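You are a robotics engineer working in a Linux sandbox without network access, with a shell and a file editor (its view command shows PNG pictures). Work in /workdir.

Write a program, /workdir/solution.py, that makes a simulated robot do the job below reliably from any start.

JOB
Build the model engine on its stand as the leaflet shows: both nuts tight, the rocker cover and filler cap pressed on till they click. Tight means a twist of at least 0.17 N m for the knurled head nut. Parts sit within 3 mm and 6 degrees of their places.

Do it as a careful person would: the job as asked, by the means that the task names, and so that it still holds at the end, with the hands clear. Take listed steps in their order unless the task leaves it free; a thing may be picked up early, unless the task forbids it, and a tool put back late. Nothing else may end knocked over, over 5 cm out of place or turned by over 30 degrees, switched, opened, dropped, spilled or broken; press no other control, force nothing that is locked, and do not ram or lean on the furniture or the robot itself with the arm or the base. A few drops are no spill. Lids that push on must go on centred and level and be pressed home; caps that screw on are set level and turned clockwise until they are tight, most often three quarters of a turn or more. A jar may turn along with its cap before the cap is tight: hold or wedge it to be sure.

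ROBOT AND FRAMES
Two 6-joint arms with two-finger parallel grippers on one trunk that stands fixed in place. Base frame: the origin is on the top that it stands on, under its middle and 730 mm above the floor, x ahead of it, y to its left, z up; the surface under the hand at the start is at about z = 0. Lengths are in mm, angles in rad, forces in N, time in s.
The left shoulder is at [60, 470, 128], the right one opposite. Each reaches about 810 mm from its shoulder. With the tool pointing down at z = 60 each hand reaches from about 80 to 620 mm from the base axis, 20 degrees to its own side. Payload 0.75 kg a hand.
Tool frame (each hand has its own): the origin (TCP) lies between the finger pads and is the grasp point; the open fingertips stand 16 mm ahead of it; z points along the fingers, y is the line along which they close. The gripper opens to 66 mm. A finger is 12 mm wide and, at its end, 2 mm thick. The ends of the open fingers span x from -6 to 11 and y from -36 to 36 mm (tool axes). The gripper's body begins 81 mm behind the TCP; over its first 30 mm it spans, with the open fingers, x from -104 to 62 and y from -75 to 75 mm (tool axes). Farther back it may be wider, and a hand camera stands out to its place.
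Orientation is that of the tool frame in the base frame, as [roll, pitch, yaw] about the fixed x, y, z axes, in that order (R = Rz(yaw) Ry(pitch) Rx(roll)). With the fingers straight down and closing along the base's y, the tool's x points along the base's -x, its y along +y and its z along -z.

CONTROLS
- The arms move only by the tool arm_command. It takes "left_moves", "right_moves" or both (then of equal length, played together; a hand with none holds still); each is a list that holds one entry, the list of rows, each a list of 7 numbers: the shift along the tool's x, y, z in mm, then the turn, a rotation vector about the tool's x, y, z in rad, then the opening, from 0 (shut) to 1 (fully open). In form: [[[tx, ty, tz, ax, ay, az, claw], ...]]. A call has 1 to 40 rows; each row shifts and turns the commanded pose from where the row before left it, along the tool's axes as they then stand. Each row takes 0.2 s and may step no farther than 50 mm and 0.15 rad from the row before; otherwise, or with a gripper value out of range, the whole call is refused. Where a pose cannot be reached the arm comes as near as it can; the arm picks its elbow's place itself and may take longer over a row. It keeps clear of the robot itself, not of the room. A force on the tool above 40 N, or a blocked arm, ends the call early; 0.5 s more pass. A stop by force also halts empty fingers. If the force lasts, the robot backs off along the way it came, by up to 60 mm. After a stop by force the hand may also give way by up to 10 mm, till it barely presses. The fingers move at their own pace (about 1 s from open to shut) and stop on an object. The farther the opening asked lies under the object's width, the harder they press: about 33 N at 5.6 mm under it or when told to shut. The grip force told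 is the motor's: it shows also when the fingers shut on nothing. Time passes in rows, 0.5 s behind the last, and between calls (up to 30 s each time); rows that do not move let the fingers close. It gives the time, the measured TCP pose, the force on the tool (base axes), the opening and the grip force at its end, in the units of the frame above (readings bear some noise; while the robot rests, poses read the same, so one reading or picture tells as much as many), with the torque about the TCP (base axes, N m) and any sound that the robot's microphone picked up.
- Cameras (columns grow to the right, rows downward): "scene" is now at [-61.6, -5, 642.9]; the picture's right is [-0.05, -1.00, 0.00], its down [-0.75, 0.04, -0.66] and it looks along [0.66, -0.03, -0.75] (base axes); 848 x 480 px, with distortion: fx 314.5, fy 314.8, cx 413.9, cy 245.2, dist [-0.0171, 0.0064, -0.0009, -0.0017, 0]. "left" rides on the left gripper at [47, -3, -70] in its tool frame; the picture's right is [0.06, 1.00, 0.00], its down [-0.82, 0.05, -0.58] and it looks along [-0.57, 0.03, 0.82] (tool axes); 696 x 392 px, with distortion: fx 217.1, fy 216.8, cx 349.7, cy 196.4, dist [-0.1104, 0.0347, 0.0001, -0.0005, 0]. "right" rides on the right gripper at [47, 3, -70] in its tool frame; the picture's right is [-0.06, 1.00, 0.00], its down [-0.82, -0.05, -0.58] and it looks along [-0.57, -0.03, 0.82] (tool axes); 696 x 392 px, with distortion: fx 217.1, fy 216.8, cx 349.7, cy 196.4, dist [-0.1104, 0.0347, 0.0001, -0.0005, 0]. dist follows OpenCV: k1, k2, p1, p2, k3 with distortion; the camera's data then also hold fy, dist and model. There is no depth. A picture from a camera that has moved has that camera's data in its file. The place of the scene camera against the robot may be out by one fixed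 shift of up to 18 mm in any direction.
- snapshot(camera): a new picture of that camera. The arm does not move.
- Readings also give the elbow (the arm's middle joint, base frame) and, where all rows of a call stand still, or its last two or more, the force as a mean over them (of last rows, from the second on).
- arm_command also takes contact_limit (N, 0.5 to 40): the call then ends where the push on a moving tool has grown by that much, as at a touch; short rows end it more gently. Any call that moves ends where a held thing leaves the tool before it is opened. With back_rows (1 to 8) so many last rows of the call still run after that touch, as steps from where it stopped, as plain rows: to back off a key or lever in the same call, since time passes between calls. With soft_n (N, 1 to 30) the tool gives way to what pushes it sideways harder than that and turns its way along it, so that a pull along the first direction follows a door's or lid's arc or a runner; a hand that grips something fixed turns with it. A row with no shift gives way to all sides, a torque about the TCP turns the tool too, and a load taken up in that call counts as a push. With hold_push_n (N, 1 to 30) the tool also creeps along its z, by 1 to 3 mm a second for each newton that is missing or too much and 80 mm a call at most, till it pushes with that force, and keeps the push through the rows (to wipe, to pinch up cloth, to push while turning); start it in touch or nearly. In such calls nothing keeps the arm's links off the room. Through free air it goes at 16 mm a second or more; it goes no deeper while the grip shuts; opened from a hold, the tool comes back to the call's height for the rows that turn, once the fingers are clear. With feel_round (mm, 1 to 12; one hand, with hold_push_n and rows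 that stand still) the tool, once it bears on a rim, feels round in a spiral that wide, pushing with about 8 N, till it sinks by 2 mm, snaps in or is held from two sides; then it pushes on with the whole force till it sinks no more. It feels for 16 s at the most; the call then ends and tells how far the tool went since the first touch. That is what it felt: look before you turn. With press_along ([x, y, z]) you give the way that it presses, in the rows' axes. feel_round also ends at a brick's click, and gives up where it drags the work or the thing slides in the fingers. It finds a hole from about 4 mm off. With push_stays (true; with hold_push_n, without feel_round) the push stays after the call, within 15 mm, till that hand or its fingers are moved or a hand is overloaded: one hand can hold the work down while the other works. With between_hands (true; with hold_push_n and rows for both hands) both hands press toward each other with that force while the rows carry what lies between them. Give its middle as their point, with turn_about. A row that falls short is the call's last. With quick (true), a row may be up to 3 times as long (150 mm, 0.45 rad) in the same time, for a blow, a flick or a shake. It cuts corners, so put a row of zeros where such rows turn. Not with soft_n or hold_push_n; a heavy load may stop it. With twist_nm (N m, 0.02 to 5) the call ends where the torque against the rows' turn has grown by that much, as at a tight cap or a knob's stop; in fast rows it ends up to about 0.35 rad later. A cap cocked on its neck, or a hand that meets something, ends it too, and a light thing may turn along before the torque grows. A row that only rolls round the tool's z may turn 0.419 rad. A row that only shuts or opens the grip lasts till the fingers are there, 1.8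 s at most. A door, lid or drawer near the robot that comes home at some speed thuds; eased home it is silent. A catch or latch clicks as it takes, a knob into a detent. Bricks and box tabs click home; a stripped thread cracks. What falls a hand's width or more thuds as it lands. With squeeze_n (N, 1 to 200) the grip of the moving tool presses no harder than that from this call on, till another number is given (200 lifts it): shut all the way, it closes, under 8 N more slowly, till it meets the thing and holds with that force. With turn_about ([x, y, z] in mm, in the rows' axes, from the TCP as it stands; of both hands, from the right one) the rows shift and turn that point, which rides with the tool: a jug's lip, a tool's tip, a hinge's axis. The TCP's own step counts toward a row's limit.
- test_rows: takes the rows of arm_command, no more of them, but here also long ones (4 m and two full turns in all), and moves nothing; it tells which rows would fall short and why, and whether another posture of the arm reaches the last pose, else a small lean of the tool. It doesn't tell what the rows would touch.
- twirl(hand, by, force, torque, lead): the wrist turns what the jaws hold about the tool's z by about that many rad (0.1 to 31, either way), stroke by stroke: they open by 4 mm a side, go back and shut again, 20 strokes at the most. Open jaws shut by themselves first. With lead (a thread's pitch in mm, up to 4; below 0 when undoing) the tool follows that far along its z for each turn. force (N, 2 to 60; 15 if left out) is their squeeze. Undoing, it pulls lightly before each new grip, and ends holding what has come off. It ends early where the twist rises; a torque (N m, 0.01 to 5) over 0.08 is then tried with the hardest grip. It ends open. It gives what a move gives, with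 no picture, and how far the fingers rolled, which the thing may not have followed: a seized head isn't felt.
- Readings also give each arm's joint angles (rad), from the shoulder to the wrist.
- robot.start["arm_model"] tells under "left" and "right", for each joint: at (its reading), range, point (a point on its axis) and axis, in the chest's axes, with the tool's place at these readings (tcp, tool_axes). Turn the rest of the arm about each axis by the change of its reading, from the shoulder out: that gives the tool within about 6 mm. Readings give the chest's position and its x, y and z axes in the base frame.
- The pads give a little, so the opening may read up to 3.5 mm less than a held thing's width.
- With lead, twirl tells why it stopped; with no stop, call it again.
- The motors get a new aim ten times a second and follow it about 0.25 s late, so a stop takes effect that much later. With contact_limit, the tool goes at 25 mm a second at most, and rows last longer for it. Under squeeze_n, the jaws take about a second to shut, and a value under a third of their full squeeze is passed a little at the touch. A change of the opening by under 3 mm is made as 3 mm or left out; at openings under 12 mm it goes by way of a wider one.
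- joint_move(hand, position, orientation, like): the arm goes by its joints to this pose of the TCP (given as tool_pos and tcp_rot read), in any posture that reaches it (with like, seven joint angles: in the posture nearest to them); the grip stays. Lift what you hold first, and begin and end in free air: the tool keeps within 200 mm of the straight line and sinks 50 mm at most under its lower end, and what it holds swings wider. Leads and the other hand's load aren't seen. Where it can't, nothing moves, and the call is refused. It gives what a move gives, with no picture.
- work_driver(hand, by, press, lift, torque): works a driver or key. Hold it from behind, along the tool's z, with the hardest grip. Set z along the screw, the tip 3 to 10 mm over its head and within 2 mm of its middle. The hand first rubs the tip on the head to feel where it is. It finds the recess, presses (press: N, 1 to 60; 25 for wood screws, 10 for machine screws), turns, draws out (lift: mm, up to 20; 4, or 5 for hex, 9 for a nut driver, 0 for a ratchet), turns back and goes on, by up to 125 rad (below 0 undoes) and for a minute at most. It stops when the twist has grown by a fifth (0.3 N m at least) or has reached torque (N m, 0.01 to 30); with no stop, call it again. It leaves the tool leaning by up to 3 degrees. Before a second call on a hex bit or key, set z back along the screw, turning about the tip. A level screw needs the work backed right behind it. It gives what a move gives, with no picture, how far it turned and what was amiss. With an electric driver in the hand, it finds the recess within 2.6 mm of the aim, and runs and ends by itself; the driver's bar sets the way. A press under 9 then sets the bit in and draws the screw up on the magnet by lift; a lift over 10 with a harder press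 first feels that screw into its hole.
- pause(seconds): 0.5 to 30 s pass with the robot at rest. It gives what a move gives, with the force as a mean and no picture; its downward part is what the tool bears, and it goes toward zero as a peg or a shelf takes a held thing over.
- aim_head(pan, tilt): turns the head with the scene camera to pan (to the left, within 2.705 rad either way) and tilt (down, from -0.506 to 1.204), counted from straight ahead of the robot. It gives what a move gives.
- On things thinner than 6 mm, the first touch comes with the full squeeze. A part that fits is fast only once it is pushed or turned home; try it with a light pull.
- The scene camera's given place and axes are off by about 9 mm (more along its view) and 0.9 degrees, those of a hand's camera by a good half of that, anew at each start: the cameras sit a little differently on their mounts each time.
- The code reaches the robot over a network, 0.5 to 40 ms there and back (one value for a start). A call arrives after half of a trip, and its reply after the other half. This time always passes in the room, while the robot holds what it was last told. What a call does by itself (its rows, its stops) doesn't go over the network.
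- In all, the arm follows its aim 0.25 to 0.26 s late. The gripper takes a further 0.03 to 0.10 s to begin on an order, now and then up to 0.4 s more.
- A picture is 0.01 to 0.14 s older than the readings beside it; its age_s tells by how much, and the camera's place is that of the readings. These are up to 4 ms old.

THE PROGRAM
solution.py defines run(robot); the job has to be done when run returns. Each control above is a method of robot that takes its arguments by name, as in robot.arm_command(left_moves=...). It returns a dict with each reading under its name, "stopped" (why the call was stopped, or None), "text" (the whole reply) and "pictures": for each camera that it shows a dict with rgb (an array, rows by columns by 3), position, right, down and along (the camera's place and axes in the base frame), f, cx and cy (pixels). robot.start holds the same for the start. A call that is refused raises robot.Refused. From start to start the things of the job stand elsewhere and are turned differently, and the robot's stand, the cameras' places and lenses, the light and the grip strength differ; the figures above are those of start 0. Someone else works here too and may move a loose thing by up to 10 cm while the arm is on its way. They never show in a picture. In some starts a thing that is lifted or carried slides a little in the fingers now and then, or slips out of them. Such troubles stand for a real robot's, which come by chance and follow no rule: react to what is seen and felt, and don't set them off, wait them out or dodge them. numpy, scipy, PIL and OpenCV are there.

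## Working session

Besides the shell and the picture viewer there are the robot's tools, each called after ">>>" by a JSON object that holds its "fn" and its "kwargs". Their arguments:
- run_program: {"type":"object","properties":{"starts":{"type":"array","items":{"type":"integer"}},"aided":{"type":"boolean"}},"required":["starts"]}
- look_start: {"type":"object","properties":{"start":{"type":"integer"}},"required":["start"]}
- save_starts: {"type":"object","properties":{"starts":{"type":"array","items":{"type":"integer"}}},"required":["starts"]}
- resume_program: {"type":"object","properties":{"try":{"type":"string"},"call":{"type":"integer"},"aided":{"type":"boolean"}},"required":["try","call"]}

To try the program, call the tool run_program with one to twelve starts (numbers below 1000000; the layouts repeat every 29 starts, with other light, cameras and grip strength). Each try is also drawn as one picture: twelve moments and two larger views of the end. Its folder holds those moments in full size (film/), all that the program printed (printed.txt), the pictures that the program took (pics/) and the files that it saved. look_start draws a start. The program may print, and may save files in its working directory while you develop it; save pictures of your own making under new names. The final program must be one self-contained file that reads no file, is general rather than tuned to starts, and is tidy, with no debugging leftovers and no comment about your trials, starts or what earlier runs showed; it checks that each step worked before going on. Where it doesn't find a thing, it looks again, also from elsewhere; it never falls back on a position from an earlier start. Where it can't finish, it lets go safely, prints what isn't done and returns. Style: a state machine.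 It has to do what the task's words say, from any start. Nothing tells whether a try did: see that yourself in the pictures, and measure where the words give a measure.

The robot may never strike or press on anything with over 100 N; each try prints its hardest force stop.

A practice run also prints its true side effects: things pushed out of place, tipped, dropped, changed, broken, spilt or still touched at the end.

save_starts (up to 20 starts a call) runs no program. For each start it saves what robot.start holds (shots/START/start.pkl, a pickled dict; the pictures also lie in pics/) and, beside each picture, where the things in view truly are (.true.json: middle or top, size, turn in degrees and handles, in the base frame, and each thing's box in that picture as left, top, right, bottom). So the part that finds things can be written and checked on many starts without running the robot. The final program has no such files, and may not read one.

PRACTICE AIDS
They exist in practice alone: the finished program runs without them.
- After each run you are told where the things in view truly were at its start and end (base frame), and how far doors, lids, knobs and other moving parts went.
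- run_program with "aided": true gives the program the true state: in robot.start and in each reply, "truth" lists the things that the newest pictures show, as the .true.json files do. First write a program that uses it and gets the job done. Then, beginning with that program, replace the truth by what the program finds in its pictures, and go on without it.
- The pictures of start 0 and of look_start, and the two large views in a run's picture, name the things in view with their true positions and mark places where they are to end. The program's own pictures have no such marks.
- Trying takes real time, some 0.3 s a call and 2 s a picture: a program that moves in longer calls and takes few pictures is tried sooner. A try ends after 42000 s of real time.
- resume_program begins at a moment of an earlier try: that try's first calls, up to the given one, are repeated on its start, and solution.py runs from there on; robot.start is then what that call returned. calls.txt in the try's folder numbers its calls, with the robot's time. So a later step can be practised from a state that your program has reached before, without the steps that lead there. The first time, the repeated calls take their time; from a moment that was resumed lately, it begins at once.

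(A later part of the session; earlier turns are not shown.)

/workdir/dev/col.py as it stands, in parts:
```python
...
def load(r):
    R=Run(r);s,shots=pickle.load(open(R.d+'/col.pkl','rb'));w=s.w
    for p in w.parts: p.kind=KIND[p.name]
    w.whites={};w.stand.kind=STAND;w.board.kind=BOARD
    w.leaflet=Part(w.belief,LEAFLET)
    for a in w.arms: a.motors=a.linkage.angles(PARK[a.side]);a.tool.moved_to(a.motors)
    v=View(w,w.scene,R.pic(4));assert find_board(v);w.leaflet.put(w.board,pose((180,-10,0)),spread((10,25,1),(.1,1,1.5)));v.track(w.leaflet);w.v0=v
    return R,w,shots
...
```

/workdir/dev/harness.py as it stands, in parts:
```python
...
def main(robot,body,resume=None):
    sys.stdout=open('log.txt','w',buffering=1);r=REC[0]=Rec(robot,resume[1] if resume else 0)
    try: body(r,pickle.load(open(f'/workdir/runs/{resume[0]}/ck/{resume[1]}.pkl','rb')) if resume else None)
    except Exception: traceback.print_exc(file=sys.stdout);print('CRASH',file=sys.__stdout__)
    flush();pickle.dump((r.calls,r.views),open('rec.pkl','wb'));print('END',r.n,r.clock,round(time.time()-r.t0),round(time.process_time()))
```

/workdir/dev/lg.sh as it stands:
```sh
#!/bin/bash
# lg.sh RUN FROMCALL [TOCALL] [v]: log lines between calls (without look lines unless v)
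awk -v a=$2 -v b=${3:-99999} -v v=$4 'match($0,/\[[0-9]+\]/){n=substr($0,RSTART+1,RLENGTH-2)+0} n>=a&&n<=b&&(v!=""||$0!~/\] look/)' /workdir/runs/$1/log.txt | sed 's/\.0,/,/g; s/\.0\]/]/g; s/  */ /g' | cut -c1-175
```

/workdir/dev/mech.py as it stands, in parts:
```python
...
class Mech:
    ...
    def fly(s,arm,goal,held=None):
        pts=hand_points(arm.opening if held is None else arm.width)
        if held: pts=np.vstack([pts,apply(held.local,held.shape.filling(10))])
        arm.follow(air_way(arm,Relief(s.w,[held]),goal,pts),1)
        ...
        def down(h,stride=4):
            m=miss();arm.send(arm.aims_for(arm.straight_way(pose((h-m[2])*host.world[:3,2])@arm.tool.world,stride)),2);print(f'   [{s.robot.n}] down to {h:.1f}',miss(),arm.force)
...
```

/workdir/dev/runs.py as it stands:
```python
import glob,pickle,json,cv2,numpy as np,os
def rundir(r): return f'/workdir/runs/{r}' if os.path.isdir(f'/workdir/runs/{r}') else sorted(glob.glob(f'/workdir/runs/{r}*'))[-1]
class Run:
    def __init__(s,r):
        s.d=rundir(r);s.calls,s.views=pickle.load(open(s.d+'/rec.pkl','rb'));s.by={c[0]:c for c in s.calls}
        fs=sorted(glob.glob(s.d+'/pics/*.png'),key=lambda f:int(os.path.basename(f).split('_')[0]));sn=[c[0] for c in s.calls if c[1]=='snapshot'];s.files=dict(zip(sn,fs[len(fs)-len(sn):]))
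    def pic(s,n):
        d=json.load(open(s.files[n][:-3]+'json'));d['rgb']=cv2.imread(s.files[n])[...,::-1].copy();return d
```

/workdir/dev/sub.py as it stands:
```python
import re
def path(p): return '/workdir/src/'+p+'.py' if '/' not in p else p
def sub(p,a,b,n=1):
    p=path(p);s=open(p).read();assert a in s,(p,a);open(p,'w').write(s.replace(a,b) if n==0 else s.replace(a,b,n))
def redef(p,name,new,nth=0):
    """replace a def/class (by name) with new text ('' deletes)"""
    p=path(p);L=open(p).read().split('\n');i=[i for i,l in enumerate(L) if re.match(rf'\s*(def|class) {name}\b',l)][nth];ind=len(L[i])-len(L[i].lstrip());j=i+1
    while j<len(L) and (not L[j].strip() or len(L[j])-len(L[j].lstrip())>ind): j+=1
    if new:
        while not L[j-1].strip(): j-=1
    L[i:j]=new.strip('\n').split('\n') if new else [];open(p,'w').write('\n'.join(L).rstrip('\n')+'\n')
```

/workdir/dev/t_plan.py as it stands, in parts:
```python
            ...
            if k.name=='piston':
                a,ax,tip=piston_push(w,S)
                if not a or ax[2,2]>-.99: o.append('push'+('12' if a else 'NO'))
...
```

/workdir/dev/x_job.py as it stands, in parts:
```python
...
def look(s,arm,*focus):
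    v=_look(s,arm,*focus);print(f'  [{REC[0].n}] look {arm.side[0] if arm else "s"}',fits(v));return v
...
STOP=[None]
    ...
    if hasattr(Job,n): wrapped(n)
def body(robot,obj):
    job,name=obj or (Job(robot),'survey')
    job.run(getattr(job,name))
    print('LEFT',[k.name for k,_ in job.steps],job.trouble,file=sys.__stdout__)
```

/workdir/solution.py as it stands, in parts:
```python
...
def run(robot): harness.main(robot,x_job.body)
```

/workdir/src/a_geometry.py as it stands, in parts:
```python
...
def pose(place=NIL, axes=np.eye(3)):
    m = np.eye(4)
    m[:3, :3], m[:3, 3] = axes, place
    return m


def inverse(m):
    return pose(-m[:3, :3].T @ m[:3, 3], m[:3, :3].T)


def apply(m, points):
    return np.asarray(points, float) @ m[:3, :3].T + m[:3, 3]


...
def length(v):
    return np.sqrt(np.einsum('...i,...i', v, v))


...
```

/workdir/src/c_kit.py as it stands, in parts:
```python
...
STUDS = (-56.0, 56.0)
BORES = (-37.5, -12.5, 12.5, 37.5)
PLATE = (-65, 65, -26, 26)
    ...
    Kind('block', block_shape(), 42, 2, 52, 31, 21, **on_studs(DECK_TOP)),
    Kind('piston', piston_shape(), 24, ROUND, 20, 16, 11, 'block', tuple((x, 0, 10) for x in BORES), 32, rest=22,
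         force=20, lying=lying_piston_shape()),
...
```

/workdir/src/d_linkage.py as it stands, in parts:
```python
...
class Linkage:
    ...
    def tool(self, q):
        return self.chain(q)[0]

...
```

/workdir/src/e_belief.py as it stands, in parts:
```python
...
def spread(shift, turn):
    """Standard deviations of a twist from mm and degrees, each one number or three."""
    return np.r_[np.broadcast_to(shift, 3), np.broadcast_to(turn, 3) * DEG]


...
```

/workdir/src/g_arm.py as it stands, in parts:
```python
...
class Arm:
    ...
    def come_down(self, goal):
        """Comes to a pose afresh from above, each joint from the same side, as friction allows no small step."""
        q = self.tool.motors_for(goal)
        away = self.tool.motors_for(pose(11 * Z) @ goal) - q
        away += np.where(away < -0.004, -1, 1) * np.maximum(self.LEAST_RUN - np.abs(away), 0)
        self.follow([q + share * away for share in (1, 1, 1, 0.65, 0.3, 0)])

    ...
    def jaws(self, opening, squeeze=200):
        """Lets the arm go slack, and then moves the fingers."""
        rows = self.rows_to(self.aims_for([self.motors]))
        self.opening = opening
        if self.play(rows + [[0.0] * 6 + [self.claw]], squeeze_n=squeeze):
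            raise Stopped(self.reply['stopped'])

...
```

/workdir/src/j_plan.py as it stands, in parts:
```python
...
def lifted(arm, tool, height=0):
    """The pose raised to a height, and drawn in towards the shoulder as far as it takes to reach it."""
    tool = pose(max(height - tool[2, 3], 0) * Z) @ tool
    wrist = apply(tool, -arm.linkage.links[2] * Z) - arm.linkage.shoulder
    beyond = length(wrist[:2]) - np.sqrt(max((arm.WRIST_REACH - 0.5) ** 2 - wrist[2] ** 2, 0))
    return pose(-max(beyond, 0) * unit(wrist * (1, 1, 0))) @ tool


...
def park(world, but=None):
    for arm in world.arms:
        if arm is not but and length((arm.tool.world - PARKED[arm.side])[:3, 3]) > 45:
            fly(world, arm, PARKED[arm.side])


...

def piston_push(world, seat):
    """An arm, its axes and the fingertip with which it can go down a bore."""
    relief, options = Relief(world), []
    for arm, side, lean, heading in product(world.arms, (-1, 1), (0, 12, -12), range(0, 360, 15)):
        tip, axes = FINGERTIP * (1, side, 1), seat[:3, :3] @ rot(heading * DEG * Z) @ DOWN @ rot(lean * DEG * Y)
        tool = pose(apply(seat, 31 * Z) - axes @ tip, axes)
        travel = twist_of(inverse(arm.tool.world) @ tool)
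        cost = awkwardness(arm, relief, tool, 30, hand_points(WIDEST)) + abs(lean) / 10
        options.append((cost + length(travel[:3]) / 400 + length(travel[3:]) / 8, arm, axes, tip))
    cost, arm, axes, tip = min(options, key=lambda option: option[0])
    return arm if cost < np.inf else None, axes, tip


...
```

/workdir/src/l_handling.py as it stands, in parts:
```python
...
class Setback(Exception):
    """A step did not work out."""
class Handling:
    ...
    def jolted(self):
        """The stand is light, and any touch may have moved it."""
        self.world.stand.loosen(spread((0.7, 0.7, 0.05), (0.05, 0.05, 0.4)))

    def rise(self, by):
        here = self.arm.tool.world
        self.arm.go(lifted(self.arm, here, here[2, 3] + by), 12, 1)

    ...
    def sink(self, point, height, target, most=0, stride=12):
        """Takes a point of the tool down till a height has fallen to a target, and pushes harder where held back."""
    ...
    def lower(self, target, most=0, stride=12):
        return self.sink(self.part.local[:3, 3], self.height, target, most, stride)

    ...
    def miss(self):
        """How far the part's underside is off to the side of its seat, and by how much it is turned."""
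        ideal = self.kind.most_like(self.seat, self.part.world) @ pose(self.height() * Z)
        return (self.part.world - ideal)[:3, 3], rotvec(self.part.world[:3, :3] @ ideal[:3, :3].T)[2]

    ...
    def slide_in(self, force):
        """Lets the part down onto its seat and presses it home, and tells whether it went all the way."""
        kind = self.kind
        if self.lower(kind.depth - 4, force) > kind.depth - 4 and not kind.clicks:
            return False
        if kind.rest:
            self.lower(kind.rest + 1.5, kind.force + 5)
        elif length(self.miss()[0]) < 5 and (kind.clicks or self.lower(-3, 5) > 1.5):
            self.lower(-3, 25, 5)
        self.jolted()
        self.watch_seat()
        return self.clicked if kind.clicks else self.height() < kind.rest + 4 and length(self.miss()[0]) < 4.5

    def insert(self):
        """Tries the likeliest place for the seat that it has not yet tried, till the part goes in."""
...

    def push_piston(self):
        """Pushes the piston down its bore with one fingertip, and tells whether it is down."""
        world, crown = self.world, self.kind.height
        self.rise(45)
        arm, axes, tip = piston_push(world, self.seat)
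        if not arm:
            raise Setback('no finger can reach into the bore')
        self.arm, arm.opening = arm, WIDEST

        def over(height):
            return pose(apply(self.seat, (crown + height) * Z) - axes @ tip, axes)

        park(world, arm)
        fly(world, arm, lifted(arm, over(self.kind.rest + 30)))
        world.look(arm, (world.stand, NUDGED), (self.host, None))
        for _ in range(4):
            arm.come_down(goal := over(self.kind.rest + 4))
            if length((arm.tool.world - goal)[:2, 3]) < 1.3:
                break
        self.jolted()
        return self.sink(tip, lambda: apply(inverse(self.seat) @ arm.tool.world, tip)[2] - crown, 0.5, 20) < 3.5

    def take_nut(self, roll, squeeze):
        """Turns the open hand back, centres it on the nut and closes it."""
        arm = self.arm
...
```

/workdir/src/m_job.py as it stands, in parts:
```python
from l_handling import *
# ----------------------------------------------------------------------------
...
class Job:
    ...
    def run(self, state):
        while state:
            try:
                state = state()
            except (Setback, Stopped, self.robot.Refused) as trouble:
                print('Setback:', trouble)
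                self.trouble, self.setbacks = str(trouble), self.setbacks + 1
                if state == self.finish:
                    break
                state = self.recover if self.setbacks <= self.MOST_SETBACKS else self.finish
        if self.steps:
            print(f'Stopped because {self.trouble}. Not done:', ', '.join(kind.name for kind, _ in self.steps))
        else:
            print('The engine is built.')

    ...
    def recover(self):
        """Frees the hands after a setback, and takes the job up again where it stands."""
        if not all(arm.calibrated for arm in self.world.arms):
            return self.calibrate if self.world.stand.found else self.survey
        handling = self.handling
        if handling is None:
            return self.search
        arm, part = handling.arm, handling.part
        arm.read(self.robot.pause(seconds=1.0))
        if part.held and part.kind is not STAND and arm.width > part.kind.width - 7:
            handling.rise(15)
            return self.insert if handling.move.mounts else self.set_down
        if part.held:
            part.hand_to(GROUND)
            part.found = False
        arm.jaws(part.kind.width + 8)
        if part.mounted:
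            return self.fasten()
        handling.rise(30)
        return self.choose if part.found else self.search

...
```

```bash
cd /workdir && python3 - <<'E'
import json
t=json.load(open('shots/26/pics/000_scene.true.json'))
print(t.keys())
for k,v in t.items():
    if k!='things': print(k,v)
for x in t['things']: print(x)
E
python3 - <<'E'
import sys;sys.path[:0]=['/workdir/dev','/workdir/src']
from runs import *
for r in ['012_start0','012_start13','013_start13','015_start13','014_start0','019_start26']:
    try:
        R=Run(r)
    except Exception as e:
        print(r,e);continue
    last=[c for c in R.calls if c[4]][-1]
    print(r,last[0],[(t['name'][-12:],t['centre'],t['foot_top_z']) for t in last[4] if 'piston' in t['name'] or 'block' in t['name'] or 'gasket' in t['name']])
E
```

```text
dict_keys(['time_s', 'things'])
time_s 0.0
{'name': 'engine display stand', 'centre': [362.0, -39.0, 70.0], 'size': [208.0, 116.0, 121.0], 'yaw': -90.0, 'tilt': 0, 'foot_top_z': [9.0, 130.0], 'box': [359, 203, 465, 272]}
{'name': 'model engine block', 'centre': [463.0, 96.0, 30.0], 'size': [130.0, 52.0, 42.0], 'yaw': 86.0, 'tilt': 0, 'foot_top_z': [9.0, 51.0], 'box': [310, 191, 374, 223]}
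{'name': 'model piston', 'centre': [303.0, 182.0, 21.0], 'size': [20.0, 20.0, 24.0], 'yaw': -160.0, 'tilt': 0, 'foot_top_z': [9.0, 33.0], 'box': [293, 269, 306, 283]}
{'name': 'model piston', 'centre': [243.0, 259.0, 21.0], 'size': [20.0, 20.0, 24.0], 'yaw': -155.0, 'tilt': 0, 'foot_top_z': [9.0, 33.0], 'box': [247, 301, 263, 316]}
{'name': 'model piston', 'centre': [462.0, 225.0, 21.0], 'size': [20.0, 20.0, 24.0], 'yaw': 145.0, 'tilt': 0, 'foot_top_z': [9.0, 33.0], 'box': [279, 209, 290, 222]}
{'name': 'model head gasket', 'centre': [392.0, 165.0, 19.0], 'size': [130.0, 52.0, 2.0], 'yaw': -90.0, 'tilt': 0, 'foot_top_z': [18.0, 20.0], 'box': [278, 227, 343, 253]}
{'name': 'model cylinder head', 'centre': [461.0, -252.0, 28.0], 'size': [130.0, 100.0, 38.0], 'yaw': -90.0, 'tilt': 0, 'foot_top_z': [9.0, 47.0], 'box': [468, 175, 531, 216]}
{'name': 'model air cleaner', 'centre': [271.0, -227.0, 18.0], 'size': [42.0, 42.0, 18.0], 'yaw': 59.0, 'tilt': 0, 'foot_top_z': [9.0, 27.0], 'box': [498, 260, 521, 282]}
{'name': 'model exhaust stack', 'centre': [437.0, -425.0, 39.0], 'size': [18.0, 18.0, 60.0], 'yaw': -2.0, 'tilt': 0, 'foot_top_z': [9.0, 69.0], 'box': [571, 182, 587, 205]}
{'name': 'model radiator core', 'centre': [452.0, 283.0, 54.0], 'size': [14.0, 56.0, 90.0], 'yaw': -90.0, 'tilt': 0, 'foot_top_z': [9.0, 99.0], 'box': [239, 189, 263, 232]}
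{'name': 'model oil filter', 'centre': [210.0, 171.0, 26.0], 'size': [20.0, 20.0, 34.0], 'yaw': 34.0, 'tilt': 0, 'foot_top_z': [9.0, 43.0], 'box': [294, 311, 309, 328]}
{'name': 'knurled head nut', 'centre': [260.0, 116.0, 16.0], 'size': [23.0, 23.0, 14.0], 'yaw': -149.0, 'tilt': 0, 'foot_top_z': [9.0, 23.0], 'box': [327, 287, 340, 300]}
{'name': 'knurled head nut', 'centre': [248.0, 3.0, 16.0], 'size': [23.0, 23.0, 14.0], 'yaw': -48.0, 'tilt': 0, 'foot_top_z': [9.0, 23.0], 'box': [388, 287, 400, 300]}
{'name': 'model rocker cover', 'centre': [216.0, -343.0, 21.0], 'size': [78.0, 34.0, 24.0], 'yaw': -48.0, 'tilt': 0, 'foot_top_z': [9.0, 33.0], 'box': [558, 270, 595, 311]}
{'name': 'model filler cap', 'centre': [373.0, -238.0, 16.0], 'size': [17.0, 17.0, 14.0], 'yaw': 26.0, 'tilt': 0, 'foot_top_z': [9.0, 23.0], 'box': [497, 226, 507, 235]}
{'name': 'engine project board', 'centre': [362.0, -47.0, 12.0], 'size': [760.0, 320.0, 23.0], 'yaw': -90.0, 'tilt': 0, 'foot_top_z': [0.0, 23.0], 'box': [212, 177, 619, 338]}
012_start0 377 [('engine block', [258.0, -32.0, 74.0], [53.0, 95.0]), ('model piston', [224.0, -46.0, 98.0], [86.0, 111.0]), ('model piston', [246.0, -37.0, 97.0], [85.0, 110.0]), ('model piston', [269.0, -27.0, 75.0], [63.0, 87.0]), ('model piston', [293.0, -17.0, 94.0], [81.0, 107.0]), (' head gasket', [261.0, -31.0, 114.0], [95.0, 134.0])]
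012_start13 396 [('engine block', [200.0, -35.0, 72.0], [50.0, 95.0]), ('model piston', [212.0, -32.0, 74.0], [61.0, 86.0]), ('model piston', [236.0, -27.0, 84.0], [72.0, 96.0]), ('model piston', [238.0, 84.0, 21.0], [9.0, 33.0]), ('model piston', [216.0, 271.0, 21.0], [9.0, 33.0]), (' head gasket', [199.0, -35.0, 94.0], [92.0, 97.0])]
013_start13 351 [('engine block', [187.0, -27.0, 72.0], [49.0, 95.0]), ('model piston', [200.0, -26.0, 73.0], [61.0, 86.0]), ('model piston', [224.0, -24.0, 84.0], [71.0, 96.0]), ('model piston', [239.0, 84.0, 21.0], [9.0, 33.0]), ('model piston', [216.0, 271.0, 21.0], [9.0, 33.0]), (' head gasket', [186.0, -27.0, 94.0], [91.0, 97.0])]
015_start13 431 [('engine block', [192.0, -31.0, 72.0], [49.0, 95.0]), ('model piston', [239.0, 84.0, 21.0], [9.0, 33.0]), ('model piston', [216.0, 271.0, 21.0], [9.0, 33.0]), (' head gasket', [192.0, -32.0, 94.0], [91.0, 97.0])]Traceback (most recent call last):
  File "<stdin>", line 8, in <module>
IndexError: list index out of range
```

View /workdir/start0/pics/000_scene.png

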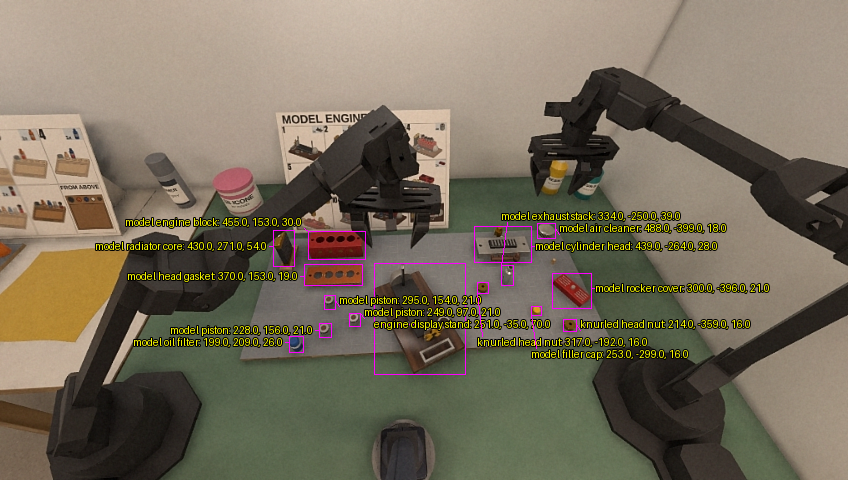

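```bash
cd /workdir && grep -n "==" runs/019_start26/log.txt | cut -c1-150 | tail -22 && ls runs/019_start26/ck | sort -n | tr '\n' ' ' && dev/lg.sh 019_start26 150 240 | head -70
```

```text
100:== [92] t=186 real=187 PICK oil filter me [202.3 170.6  28.3] z11.3 y-0.1 T0.3 | true [210.0, 171.0, 26.0] [9.0, 43.0] y34.0 T0
107:== [103] t=196 real=196 INSERT oil filter me [202.8 171.1  63.8] z46.8 y0.3 T1.4 | true [210.0, 171.0, 62.0] [45.0, 80.0] y34.0 T2
119:== [117] t=213 real=226 CHECK oil filter me [313.8   5.   42.1] z25.1 y-90.3 T0.1 | true [321.0, 5.0, 42.0] [25.0, 59.0] y-56.0 T1
122:== [119] t=215 real=228 CHOOSE block 
123:== [119] t=215 real=228 PICK block me [456.7  96.9  30. ] z9.0 y86.6 T0.2 | true [463.0, 96.0, 30.0] [9.0, 51.0] y86.0 T0
130:== [131] t=234 real=243 INSERT block me [456.6  97.   66. ] z45.0 y86.5 T0.1 | true [463.0, 96.0, 66.0] [44.0, 87.0] y86.0 T0
166:== [174] t=282 real=342 CHECK block me [355.8 -46.8  74. ] z53.0 y89.8 T0.2 | true [362.0, -48.0, 74.0] [53.0, 95.0] y89.0 T1
169:== [176] t=284 real=344 CHOOSE piston 
170:== [176] t=284 real=345 PICK piston me [236.1 258.3  21. ] z9.0 y-1.1 T0.0 | true [243.0, 259.0, 21.0] [9.0, 33.0] y-155.0 T0
177:== [187] t=297 real=356 INSERT piston me [236.5 258.5  58.3] z46.3 y-0.7 T0.8 | true [243.0, 258.0, 57.0] [45.0, 69.0] y-154.0 T0
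187:== [199] t=310 real=379 PUSH piston me [355.5 -85.2  75.1] z63.1 y-60.3 T0.2 | true [362.0, -86.0, 97.0] [85.0, 109.0] y146.0 T1
198:== [212] t=332 real=420 RECOVER piston me [355.6 -84.8  75.1] z63.1 y-60.2 T0.2 | true [362.0, -86.0, 97.0] [85.0, 109.0] y146.0 T1
199:== [214] t=335 real=428 PUSH piston me [355.6 -84.8  75.1] z63.1 y-60.2 T0.2 | true [362.0, -86.0, 97.0] [85.0, 109.0] y146.0 T1
209:== [226] t=352 real=460 RECOVER piston me [354.5 -88.6  75.1] z63.1 y-61.9 T0.2 | true [361.0, -90.0, 82.0] [70.0, 94.0] y144.0 T2
210:== [228] t=355 real=470 PUSH piston me [354.5 -88.6  75.1] z63.1 y-61.9 T0.2 | true [361.0, -90.0, 82.0] [70.0, 94.0] y144.0 T2
220:== [239] t=370 real=504 RECOVER piston me [353.6 -91.8  75.2] z63.2 y-62.7 T0.2 | true [360.0, -93.0, 82.0] [70.0, 94.0] y143.0 T1
221:== [241] t=373 real=514 PUSH piston me [353.6 -91.8  75.2] z63.2 y-62.7 T0.2 | true [360.0, -93.0, 82.0] [70.0, 94.0] y143.0 T1
231:== [252] t=389 real=546 RECOVER piston me [353.8 -93.   75.2] z63.2 y-62.9 T0.2 | true [360.0, -94.0, 82.0] [70.0, 94.0] y143.0 T1
232:== [254] t=392 real=558 PUSH piston me [353.8 -93.   75.2] z63.2 y-62.9 T0.2 | true [360.0, -94.0, 82.0] [70.0, 94.0] y143.0 T1
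241:== [265] t=407 real=589 RECOVER piston me [354.6 -93.3  75.2] z63.2 y-62.7 T0.2 | true [361.0, -94.0, 82.0] [70.0, 94.0] y143.0 T1
242:== [267] t=411 real=602 PUSH piston me [354.6 -93.3  75.2] z63.2 y-62.7 T0.2 | true [361.0, -94.0, 82.0] [70.0, 94.0] y143.0 T1
245:== [268] t=412 real=605 FINISH piston me [354.6 -93.3  75.2] z63.2 y-62.7 T0.2 | true [361.0, -94.0, 82.0] [70.0, 94.0] y143.0 T1
4.pkl 27.pkl 64.pkl 76.pkl 90.pkl 92.pkl 103.pkl 117.pkl 119.pkl 131.pkl 174.pkl 176.pkl 187.pkl 199.pkl 212.pkl 214.pkl 226.pkl 228.pkl 239.pkl 241.pkl 252.pkl 254.pkl 265.pkl 267.pkl 268.pkl  align [0.5 0.2 0. ] [ 0.4 -0.5 0. ] -0.0 6.9
 sink 12.0 F0 -> 71.4 [ 0.6 0. -0. ] [ 5.3 -7.9 1.3]
 sink 12.0 F0 -> 58.1 [ 1.1 -0.5 0. ] [ 3.3 -6.5 1.2]
 sink 12.0 F0 -> 44.2 [ 0.2 -0.1 0. ] [-2.2 3.7 1.2]
 sink 12.0 F0 -> 33.0 [ 0.1 -0.5 0. ] [-0.5 0.9 3. ]
 sink 12.0 F0 -> 20.2 [ 0.1 -0.3 0. ] [ 0.6 -0.4 3.4]
 sink 12.0 F0 -> 9.8 [ 0.1 -0.5 0. ] [-1.1 0.8 3.1]
 sink 12.0 F0 -> 0.7 [ 0.3 -0.3 0. ] [-1.8 3.5 6.8]
 sink 5.7 F0 -> 0.5 [ 0.4 -0.6 0. ] [-0.8 2.8 10. ]
 sink 5.5 F5 -> 0.2 [ 0.5 -1. 0. ] [-2.9 3.4 11.5]
== [174] t=282 real=342 CHECK block me [355.8 -46.8 74. ] z53.0 y89.8 T0.2 | true [362, -48, 74] [53, 95] y89.0 T1
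 seated True [ 0.5 -0.1 0.1 0.3 -0.2]
== [176] t=284 real=344 CHOOSE piston 
== [176] t=284 real=345 PICK piston me [236.1 258.3 21. ] z9.0 y-1.1 T0.0 | true [243, 259, 21] [9, 33] y-155.0 T0
 move piston left cost 2.4 mounts True lean [30, 30] goal [355.6 -84.9 85.1] T0
== [187] t=297 real=356 INSERT piston me [236.5 258.5 58.3] z46.3 y-0.7 T0.8 | true [243, 258, 57] [45, 69] y-154.0 T0
 align [0. 0. 0.] [-0.2 0. 0. ] -0.0 3.0
 sink 9.0 F0 -> 28.2 [ 0.3 -0.7 -0. ] [ 0.3 -0.2 4.7]
 sink 3.0 F0 -> 28.2 [ 0.3 -0.7 -0. ] [-0.3 1.6 3.8]
 sink 3.0 F5 -> 24.9 [ 0.1 -0.5 -0. ] [0.2 2.4 8.4]
 sink 3.4 F0 -> 22.9 [ 0.5 -0.5 -0. ] [0.3 0.8 8.3]
== [199] t=310 real=379 PUSH piston me [355.5 -85.2 75.1] z63.1 y-60.3 T0.2 | true [362, -86, 97] [85, 109] y146.0 T1
 sink 12.0 F0 -> 19.0 [0. 0. 0.] [ 1.7 0.7 10.4]
 sink 12.0 F0 -> 13.2 [0. 0. 0.] [ 0. -0.5 8.4]
 sink 12.0 F0 -> 7.4 [0. 0. 0.] [ 0.7 0. 12.4]
 sink 8.9 F0 -> 7.4 [0. 0. 0.] [-1. -3. 15.1]
 sink 6.0 F5 -> 7.4 [0. 0. 0.] [ 0.3 -1.3 15.1]
 sink 6.0 F10 -> 7.3 [0. 0. 0.] [ 0.3 -0.6 20.5]
 sink 6.0 F15 -> 7.3 [0. 0. 0.] [ 0.8 -0.6 25.3]
 sink 6.0 F20 -> 7.5 [0. 0. 0.] [-0.9 -1.2 28.1]
Setback: the piston stuck in its bore
== [212] t=332 real=420 RECOVER piston me [355.6 -84.8 75.1] z63.1 y-60.2 T0.2 | true [362, -86, 97] [85, 109] y146.0 T1
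== [214] t=335 real=428 PUSH piston me [355.6 -84.8 75.1] z63.1 y-60.2 T0.2 | true [362, -86, 97] [85, 109] y146.0 T1
 sink 12.0 F0 -> 15.5 [0. 0. 0.] [0.7 0.4 2.5]
 sink 12.0 F0 -> 7.6 [0. 0. 0.] [-0.4 0.7 6.4]
 sink 9.1 F0 -> 7.2 [0. 0. 0.] [-0.4 -1.6 12.9]
 sink 6.0 F5 -> 7.1 [0. 0. 0.] [ 0.3 -0.2 15.2]
 sink 6.0 F10 -> 6.9 [0. 0. 0.] [ 0.1 -0.7 21.1]
 sink 6.0 F15 -> 6.8 [0. 0. 0.] [-1.4 -2.1 23.6]
 sink 6.0 F20 -> 6.6 [0. 0. 0.] [-1.6 -3.2 33. ]
Setback: the piston stuck in its bore
== [226] t=352 real=460 RECOVER piston me [354.5 -88.6 75.1] z63.1 y-61.9 T0.2 | true [361, -90, 82] [70, 94] y144.0 T2
== [228] t=355 real=470 PUSH piston me [354.5 -88.6 75.1] z63.1 y-61.9 T0.2 | true [361, -90, 82] [70, 94] y144.0 T2
 sink 12.0 F0 -> 12.0 [0. 0. 0.] [-0.4 0.9 2.1]
 sink 12.0 F0 -> 6.9 [0. 0. 0.] [-0.1 -1.2 13.1]
 sink 8.4 F0 -> 6.9 [0. 0. 0.] [-1.8 -1.4 15.7]
 sink 6.0 F5 -> 6.9 [0. 0. 0.] [-0.7 -1.4 16.2]
 sink 6.0 F10 -> 7.0 [0. 0. 0.] [ 0.4 -0.9 23.1]
 sink 6.0 F15 -> 6.9 [0. 0. 0.] [ 0.3 -1. 27.6]
 sink 6.0 F20 -> 6.6 [0. 0. 0.] [ 0.3 -2.1 32.4]
Setback: the piston stuck in its bore
== [239] t=370 real=504 RECOVER piston me [353.6 -91.8 75.2] z63.2 y-62.7 T0.2 | true [360, -93, 82] [70, 94] y143.0 T1
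```

```bash
cd /workdir && python3 - <<'E'
import sys;sys.path.insert(0,'dev')
from sub import *
sub('c_kit',"BORES = (-37.5, -12.5, 12.5, 37.5)","BORES = {-37.5: 17.0, -12.5: 10.0, 12.5: 10.0, 37.5: 17.0}  # the place of each, and the height of its floor")
sub('c_kit',"""tuple((x, 0, 10) for x in BORES), 32, rest=22,""","""tuple((x, 0, 17) for x in BORES), 25, rest=15,""")
sub('j_plan',"apply(seat, 31 * Z) - axes @ tip","apply(seat, 24 * Z) - axes @ tip")
redef('l_handling','push_piston','''
    def push_piston(self):
        """Pushes the piston down its bore with one fingertip, and tells whether it is down."""
        world, kind, bore = self.world, self.kind, self.spot[0, 3]
        self.rise(45)
        arm, axes, tip = piston_push(world, self.host.world @ pose((bore, 0, self.host.kind.height)))
        if not arm:
            raise Setback('no finger can reach into the bore')
        self.arm, arm.opening, self.spot = arm, WIDEST, pose((bore, 0, BORES[bore]))

        def over(height):
            return pose(apply(self.host.world, (bore, 0, self.host.kind.height + height)) - axes @ tip, axes)

        park(world, arm)
        fly(world, arm, lifted(arm, over(kind.rest + 30)))
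        world.look(arm, (world.stand, NUDGED), (self.host, None))
        for _ in range(4):
            arm.come_down(goal := over(kind.rest + 3))
            if length((arm.tool.world - goal)[:2, 3]) < 1.3:
                break
        self.jolted()
        self.part.put(self.host, self.spot, spread((0.4, 0.4, 1.5), 0.4))
        return self.sink(tip, lambda: apply(inverse(self.seat) @ arm.tool.world, tip)[2] - kind.height, 1.2, 20) < 3
''')
sub('j_plan','def piston_push(world, seat):','def piston_push(world, mouth):')
sub('j_plan',"seat[:3, :3] @ rot(heading * DEG * Z) @ DOWN @ rot(lean * DEG * Y)\n        tool = pose(apply(seat, 24 * Z) - axes @ tip, axes)","mouth[:3, :3] @ rot(heading * DEG * Z) @ DOWN @ rot(lean * DEG * Y)\n        tool = pose(mouth[:3, 3] - axes @ tip, axes)")
sub('/workdir/dev/t_plan.py',"piston_push(w,S)","piston_push(w,S@pose(25*Z))")
sub('l_handling',"""        elif length(self.miss()[0]) < 5 and (kind.clicks or self.lower(-3, 5) > 1.5):""","""        elif length(self.miss()[0]) < 5 and (kind.clicks or 1.5 < self.lower(-3, 5) < 12):""")
sub('m_job',"        arm.jaws(part.kind.width + 8)\n","        arm.jaws(max(arm.opening, part.kind.width + 8))\n")
sub('m_job',"print(f'Stopped because {self.trouble}. Not done:',","print(f'Given up ({self.trouble}). Not done:',")
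sub('/workdir/dev/x_job.py',"""    job,name=obj or (Job(robot),'survey')
""","""    job,name=obj or (Job(robot),'survey')
    if obj: relink(job)
""")
sub('/workdir/dev/x_job.py',"def body(","""def relink(job):
    K={k.name:k for k in KINDS+[STAND,BOARD,LEAFLET]};w=job.world
    for p in w.parts+[w.stand,w.board,w.leaflet]: p.kind=K[p.name]
    for m in w.belief.members:
        if isinstance(getattr(m,'parent',None),Ground): m.parent=GROUND
    al=[(k,s) for k in KINDS for s in k.seats];job.steps=al[len(al)-len(job.steps):]
    if job.handling: job.handling.kind=job.handling.part.kind
    fresh=Job.__new__(Job)
    for k,v in getattr(Job,'DEV_DEFAULTS',{}).items(): job.__dict__.setdefault(k,v)
def body(""")
E
cat > dev/stub.sh <<'E'
#!/bin/bash
# stub.sh [RUN CALL] ; env STOP='expr using job,name'
{ echo "import sys; sys.path[:0]=['/workdir/dev']"; echo "import harness,x_job"
[ -n "$STOP" ] && echo "x_job.STOP[0]=lambda job,name: $STOP"
if [ -n "$1" ]; then echo "def run(robot): harness.main(robot,x_job.body,resume=('$1',$2))"; else echo "def run(robot): harness.main(robot,x_job.body)"; fi; } > /workdir/solution.py
E
chmod +x dev/stub.sh; dev/stub.sh; cat solution.py; OMP_NUM_THREADS=1 python3 dev/t_plan.py 26 13
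```

```text
import sys; sys.path[:0]=['/workdir/dev']
import harness,x_job
def run(robot): harness.main(robot,x_job.body)
26
13
```

>>> {"fn": "run_program", "kwargs": {"starts": [26,23], "aided": true}}

```text
start 26: the program ran to its end; ended at 2135 s after 1806 calls; force stops 1, the hardest at 50 N; side effects: cylinder head broken; picture: runs/020_start26/film.png
truly, at the start (base frame, mm): engine display stand middle [362.0, -39.0, 70.0], turned -90.0 degrees; model engine block middle [463.0, 96.0, 30.0], turned 86.0 degrees; model piston middle [303.0, 182.0, 21.0], turned -160.0 degrees; model piston middle [243.0, 259.0, 21.0], turned -155.0 degrees; model piston middle [462.0, 225.0, 21.0], turned 145.0 degrees; model head gasket middle [392.0, 165.0, 19.0], turned -90.0 degrees; model cylinder head middle [461.0, -252.0, 28.0], turned -90.0 degrees; model air cleaner middle [271.0, -227.0, 18.0], turned 59.0 degrees; model exhaust stack middle [437.0, -425.0, 39.0], turned -2.0 degrees; model radiator core middle [452.0, 283.0, 54.0], turned -90.0 degrees; model oil filter middle [210.0, 171.0, 26.0], turned 34.0 degrees; knurled head nut middle [260.0, 116.0, 16.0], turned -149.0 degrees; knurled head nut middle [248.0, 3.0, 16.0], turned -48.0 degrees; model rocker cover middle [216.0, -343.0, 21.0], turned -48.0 degrees; model filler cap middle [373.0, -238.0, 16.0], turned 26.0 degrees; engine project board middle [362.0, -47.0, 12.0], turned -90.0 degrees
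truly, at the end (base frame, mm): engine display stand middle [378.0, -29.0, 70.0], turned -81.0 degrees; model engine block middle [380.0, -38.0, 74.0], turned 99.0 degrees; model piston middle [386.0, -75.0, 82.0], turned 156.0 degrees; model head gasket middle [379.0, -38.0, 96.0], turned -81.0 degrees; model cylinder head middle [-8546.0, 8950.0, -60711.0], turned -91.0 degrees; model air cleaner middle [272.0, -227.0, 18.0], turned 59.0 degrees; model exhaust stack middle [438.0, -425.0, 39.0], turned -2.0 degrees; model radiator core middle [365.0, 59.0, 70.0], turned -81.0 degrees; model oil filter middle [330.0, 8.0, 42.0], turned -66.0 degrees; knurled head nut middle [388.0, -93.0, 124.0], turned -123.0 degrees; knurled head nut middle [371.0, 18.0, 124.0], turned 82.0 degrees; model rocker cover middle [219.0, -343.0, 21.0], turned -48.0 degrees; model filler cap middle [374.0, -238.0, 16.0], turned 26.0 degrees; silicone tub middle [647.0, 443.0, 50.0], turned -76.0 degrees; yellow resin bottle middle [677.0, -477.0, 63.0], turned -98.0 degrees; teal resin bottle middle [647.0, -572.0, 63.0], turned -118.0 degrees
LEFT ['rocker cover', 'filler cap', 'exhaust stack', 'air cleaner'] the rocker cover would not go onto its seat

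start 23: the program ran to its end; ended at 2071 s after 1136 calls; force stops 0; side effects: none; picture: runs/020_start23/film.png
truly, at the start (base frame, mm): engine display stand middle [288.0, -28.0, 70.0], turned 17.0 degrees; model engine block middle [477.0, 165.0, 30.0], turned -90.0 degrees; model piston middle [441.0, 332.0, 21.0], turned 116.0 degrees; model piston middle [258.0, 94.0, 21.0], turned 180.0 degrees; model piston middle [508.0, 267.0, 21.0], turned -147.0 degrees; model head gasket middle [392.0, 165.0, 19.0], turned -90.0 degrees; model cylinder head middle [461.0, -252.0, 28.0], turned -90.0 degrees; model air cleaner middle [214.0, -343.0, 18.0], turned -113.0 degrees; model exhaust stack middle [383.0, -252.0, 39.0], turned 49.0 degrees; model radiator core middle [452.0, 283.0, 54.0], turned -90.0 degrees; model oil filter middle [208.0, 164.0, 26.0], turned -113.0 degrees; knurled head nut middle [269.0, -141.0, 16.0], turned 92.0 degrees; knurled head nut middle [470.0, -400.0, 16.0], turned 117.0 degrees; model rocker cover middle [340.0, -387.0, 21.0], turned 16.0 degrees; model filler cap middle [490.0, -359.0, 16.0], turned -177.0 degrees; engine project board middle [362.0, -47.0, 12.0], turned -90.0 degrees
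truly, at the end (base frame, mm): engine display stand middle [284.0, -11.0, 70.0], turned 18.0 degrees; model engine block middle [292.0, -10.0, 74.0], turned -162.0 degrees; model piston middle [304.0, -6.0, 76.0], turned -17.0 degrees; model piston middle [280.0, -13.0, 75.0], turned 90.0 degrees; model piston middle [256.0, -21.0, 82.0], turned -103.0 degrees; model piston middle [328.0, 2.0, 82.0], turned -106.0 degrees; model head gasket middle [292.0, -10.0, 96.0], turned 18.0 degrees; model cylinder head middle [461.0, -252.0, 28.0], turned -90.0 degrees; model air cleaner middle [214.0, -343.0, 18.0], turned -113.0 degrees; model exhaust stack middle [383.0, -252.0, 39.0], turned 49.0 degrees; model radiator core middle [200.0, -38.0, 70.0], turned -162.0 degrees; model oil filter middle [256.0, -64.0, 42.0], turned -83.0 degrees; knurled head nut middle [269.0, -141.0, 16.0], turned 92.0 degrees; knurled head nut middle [470.0, -400.0, 16.0], turned 117.0 degrees; model rocker cover middle [340.0, -387.0, 21.0], turned 16.0 degrees; model filler cap middle [490.0, -359.0, 16.0], turned -177.0 degrees
LEFT ['gasket', 'head', 'nut', 'nut', 'rocker cover', 'filler cap', 'exhaust stack', 'air cleaner'] no gasket was found
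```

```bash
cd /workdir && grep -E "==|Setback|seated|heard|stopped" runs/020_start26/log.txt | grep -vE "CHOOSE|PICK" | sed 's/ me .*|/ |/; s/\.0,/,/g; s/\.0\]/]/g; s/real=[0-9]* //' | cut -c1-140 | sed -n 1,100p
```

```text
== [0] t=0 SURVEY radiator 
== [4] t=4 CALIBRATE radiator 
== [27] t=65 SEARCH radiator 
== [76] t=168 INSERT radiator | true [453, 283, 90] [45, 135] y-90.0 T0
== [92] t=186 CHECK radiator | true [362, 50, 70] [25, 115] y-90.0 T0
   seated True [ 0.3  0.2 -0.1 -0.2  0.5]
== [105] t=199 INSERT oil filter | true [210, 172, 61] [43, 78] y34.0 T1
== [129] t=227 CHECK oil filter | true [321, 5, 43] [25, 61] y-74.0 T7
   seated True [-0.1 -0.2  0.   0.1 -0.1]
== [143] t=248 INSERT block | true [461, 95, 63] [42, 84] y86.0 T0
== [172] t=279 CHECK block | true [362, -48, 74] [53, 95] y90.0 T0
   seated True [ 0.5 -0.   0.1  0.3 -0. ]
== [185] t=294 INSERT piston | true [244, 256, 58] [46, 70] y-154.0 T1
== [195] t=304 PUSH piston | true [362, -86, 98] [86, 110] y148.0 T0
== [206] t=323 CHECK piston | true [362, -86, 98] [86, 110] y148.0 T0
   seated False [0. 0. 0. 0. 0.]
== [222] t=351 INSERT piston | true [304, 182, 58] [46, 70] y-160.0 T1
== [232] t=362 PUSH piston | true [362, -59, 97] [85, 109] y-175.0 T1
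== [241] t=379 CHECK piston | true [363, -59, 75] [63, 87] y-172.0 T0
   seated False [0. 0. 0. 0. 0.]
== [257] t=401 INSERT piston | true [462, 225, 56] [44, 68] y146.0 T0
== [271] t=417 PUSH piston | true [363, -35, 97] [85, 109] y131.0 T1
== [281] t=434 CHECK piston | true [363, -35, 97] [85, 109] y131.0 T1
   seated False [0. 0. 0. 0. 0.]
== [297] t=456 INSERT piston | true [506, 300, 56] [44, 68] y-82.0 T0
== [313] t=475 PUSH piston | true [362, -9, 98] [86, 110] y-127.0 T1
== [320] t=486 CHECK piston | true [362, -9, 98] [86, 110] y-127.0 T1
   seated False [0. 0. 0. 0. 0.]
== [337] t=513 INSERT gasket | true [394, 166, 54] [53, 56] y-90.0 T1
== [377] t=552 CHECK gasket | true [362, -47, 102] [101, 103] y-90.0 T0
   seated True [-0.4 -0.3  1.8  0.5 -0.1]
== [391] t=570 INSERT head | true [460, -253, 61] [42, 80] y-90.0 T0
== [413] t=592 CHECK head | true [366, -47, 116] [97, 135] y-90.0 T0
   seated True [ 0.1 -0.5  0.   0.1 -0. ]
== [427] t=610 INSERT nut | true [247, 3, 49] [42, 56] y-48.0 T0
== [439] t=623 SCREW nut | true [362, 9, 130] [123, 137] y-63.0 T0
== [445] t=634 SCREW nut | true [362, 9, 130] [123, 137] y-63.0 T0
== [451] t=646 SCREW nut | true [362, 9, 129] [122, 136] y-10.0 T0
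== [457] t=658 SCREW nut | true [363, 9, 128] [121, 135] y37.0 T0
== [462] t=669 SCREW nut | true [363, 9, 127] [120, 134] y84.0 T0
== [468] t=682 SCREW nut | true [363, 9, 126] [119, 133] y132.0 T0
== [473] t=692 SCREW nut | true [363, 9, 126] [119, 133] y180.0 T0
== [482] t=710 SCREW nut | true [364, 9, 125] [118, 132] y-129.0 T0
  [483] arm_command stopped in row 14 (left hand): the force on the tool passed its limit at 50 N (the readings are from after the stop); th
Setback: stopped in row 14 (left hand): the force on the tool passed its limit at 50 N (the readings are from after the stop); the commanded
== [483] t=713 RECOVER nut | true [364, 9, 125] [118, 132] y-129.0 T0
== [486] t=716 SCREW nut | true [364, 9, 125] [118, 132] y-129.0 T0
  [494] arm_command stopped in row 3 (left hand): the held thing left the tool; the commanded pose is now the measured one {}
== [496] t=730 TIGHTEN nut | true [365, 11, 124] [117, 132] y-63.0 T2
== [507] t=742 SCREW nut | true [365, 14, 124] [117, 132] y-64.0 T2
  [513] arm_command stopped in row 3 (left hand): the held thing left the tool; the commanded pose is now the measured one {}
== [515] t=753 TIGHTEN nut | true [366, 18, 125] [117, 133] y-60.0 T3
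  [526] arm_command stopped in row 1 (left hand): the held thing left the tool; the commanded pose is now the measured one {}
== [528] t=767 CHECK nut | true [368, 19, 124] [117, 132] y-59.0 T2
   seated True [ 0.4 -0.8  5.7  0.3  0.3]
== [542] t=785 INSERT nut | true [261, 116, 49] [41, 56] y-150.0 T0
== [555] t=800 SCREW nut | true [381, -92, 130] [123, 137] y-130.0 T0
== [562] t=815 SCREW nut | true [381, -92, 130] [123, 137] y-128.0 T0
== [567] t=825 SCREW nut | true [381, -92, 129] [122, 136] y-80.0 T0
== [572] t=836 SCREW nut | true [382, -92, 128] [121, 135] y-34.0 T0
== [578] t=849 SCREW nut | true [383, -92, 127] [120, 134] y9.0 T0
== [587] t=867 SCREW nut | true [383, -92, 126] [119, 133] y54.0 T0
== [594] t=882 SCREW nut | true [383, -92, 126] [119, 133] y103.0 T0
Setback: the fingers did not close on the nut
== [601] t=899 RECOVER nut | true [384, -92, 125] [118, 132] y146.0 T0
== [603] t=902 SCREW nut | true [384, -92, 125] [118, 132] y146.0 T0
== [612] t=918 TIGHTEN nut | true [384, -92, 125] [118, 132] y-171.0 T0
== [627] t=937 CHECK nut | true [387, -92, 124] [117, 131] y-83.0 T0
   seated True [ 1.1  0.7  4.1 -0.1  0.6]
== [640] t=952 INSERT rocker cover | true [215, -344, 56] [44, 69] y-49.0 T0
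Setback: the rocker cover would not go onto its seat
== [818] t=1140 RECOVER rocker cover | true [381, -32, 146] [131, 161] y99.0 T7
== [820] t=1143 INSERT rocker cover | true [381, -32, 146] [131, 161] y99.0 T7
Setback: the rocker cover would not go onto its seat
== [1006] t=1334 RECOVER rocker cover | true [381, -25, 152] [137, 166] y98.0 T6
== [1008] t=1338 INSERT rocker cover | true [381, -25, 152] [137, 166] y98.0 T6
Setback: the rocker cover would not go onto its seat
== [1185] t=1511 RECOVER rocker cover | true [382, -27, 144] [127, 161] y99.0 T8
== [1187] t=1514 INSERT rocker cover | true [382, -27, 144] [127, 161] y99.0 T8
Setback: the rocker cover would not go onto its seat
== [1376] t=1695 RECOVER rocker cover | true [383, -43, 146] [133, 159] y102.0 T3
== [1378] t=1698 INSERT rocker cover | true [383, -43, 146] [133, 159] y102.0 T3
Setback: the rocker cover would not go onto its seat
== [1578] t=1896 RECOVER rocker cover | true [377, -43, 142] [129, 156] y103.0 T4
== [1580] t=1899 INSERT rocker cover | true [377, -43, 142] [129, 156] y103.0 T4
Setback: the rocker cover would not go onto its seat
== [1798] t=2120 FINISH rocker cover | true [380, -41, 141] [128, 155] y106.0 T3
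```

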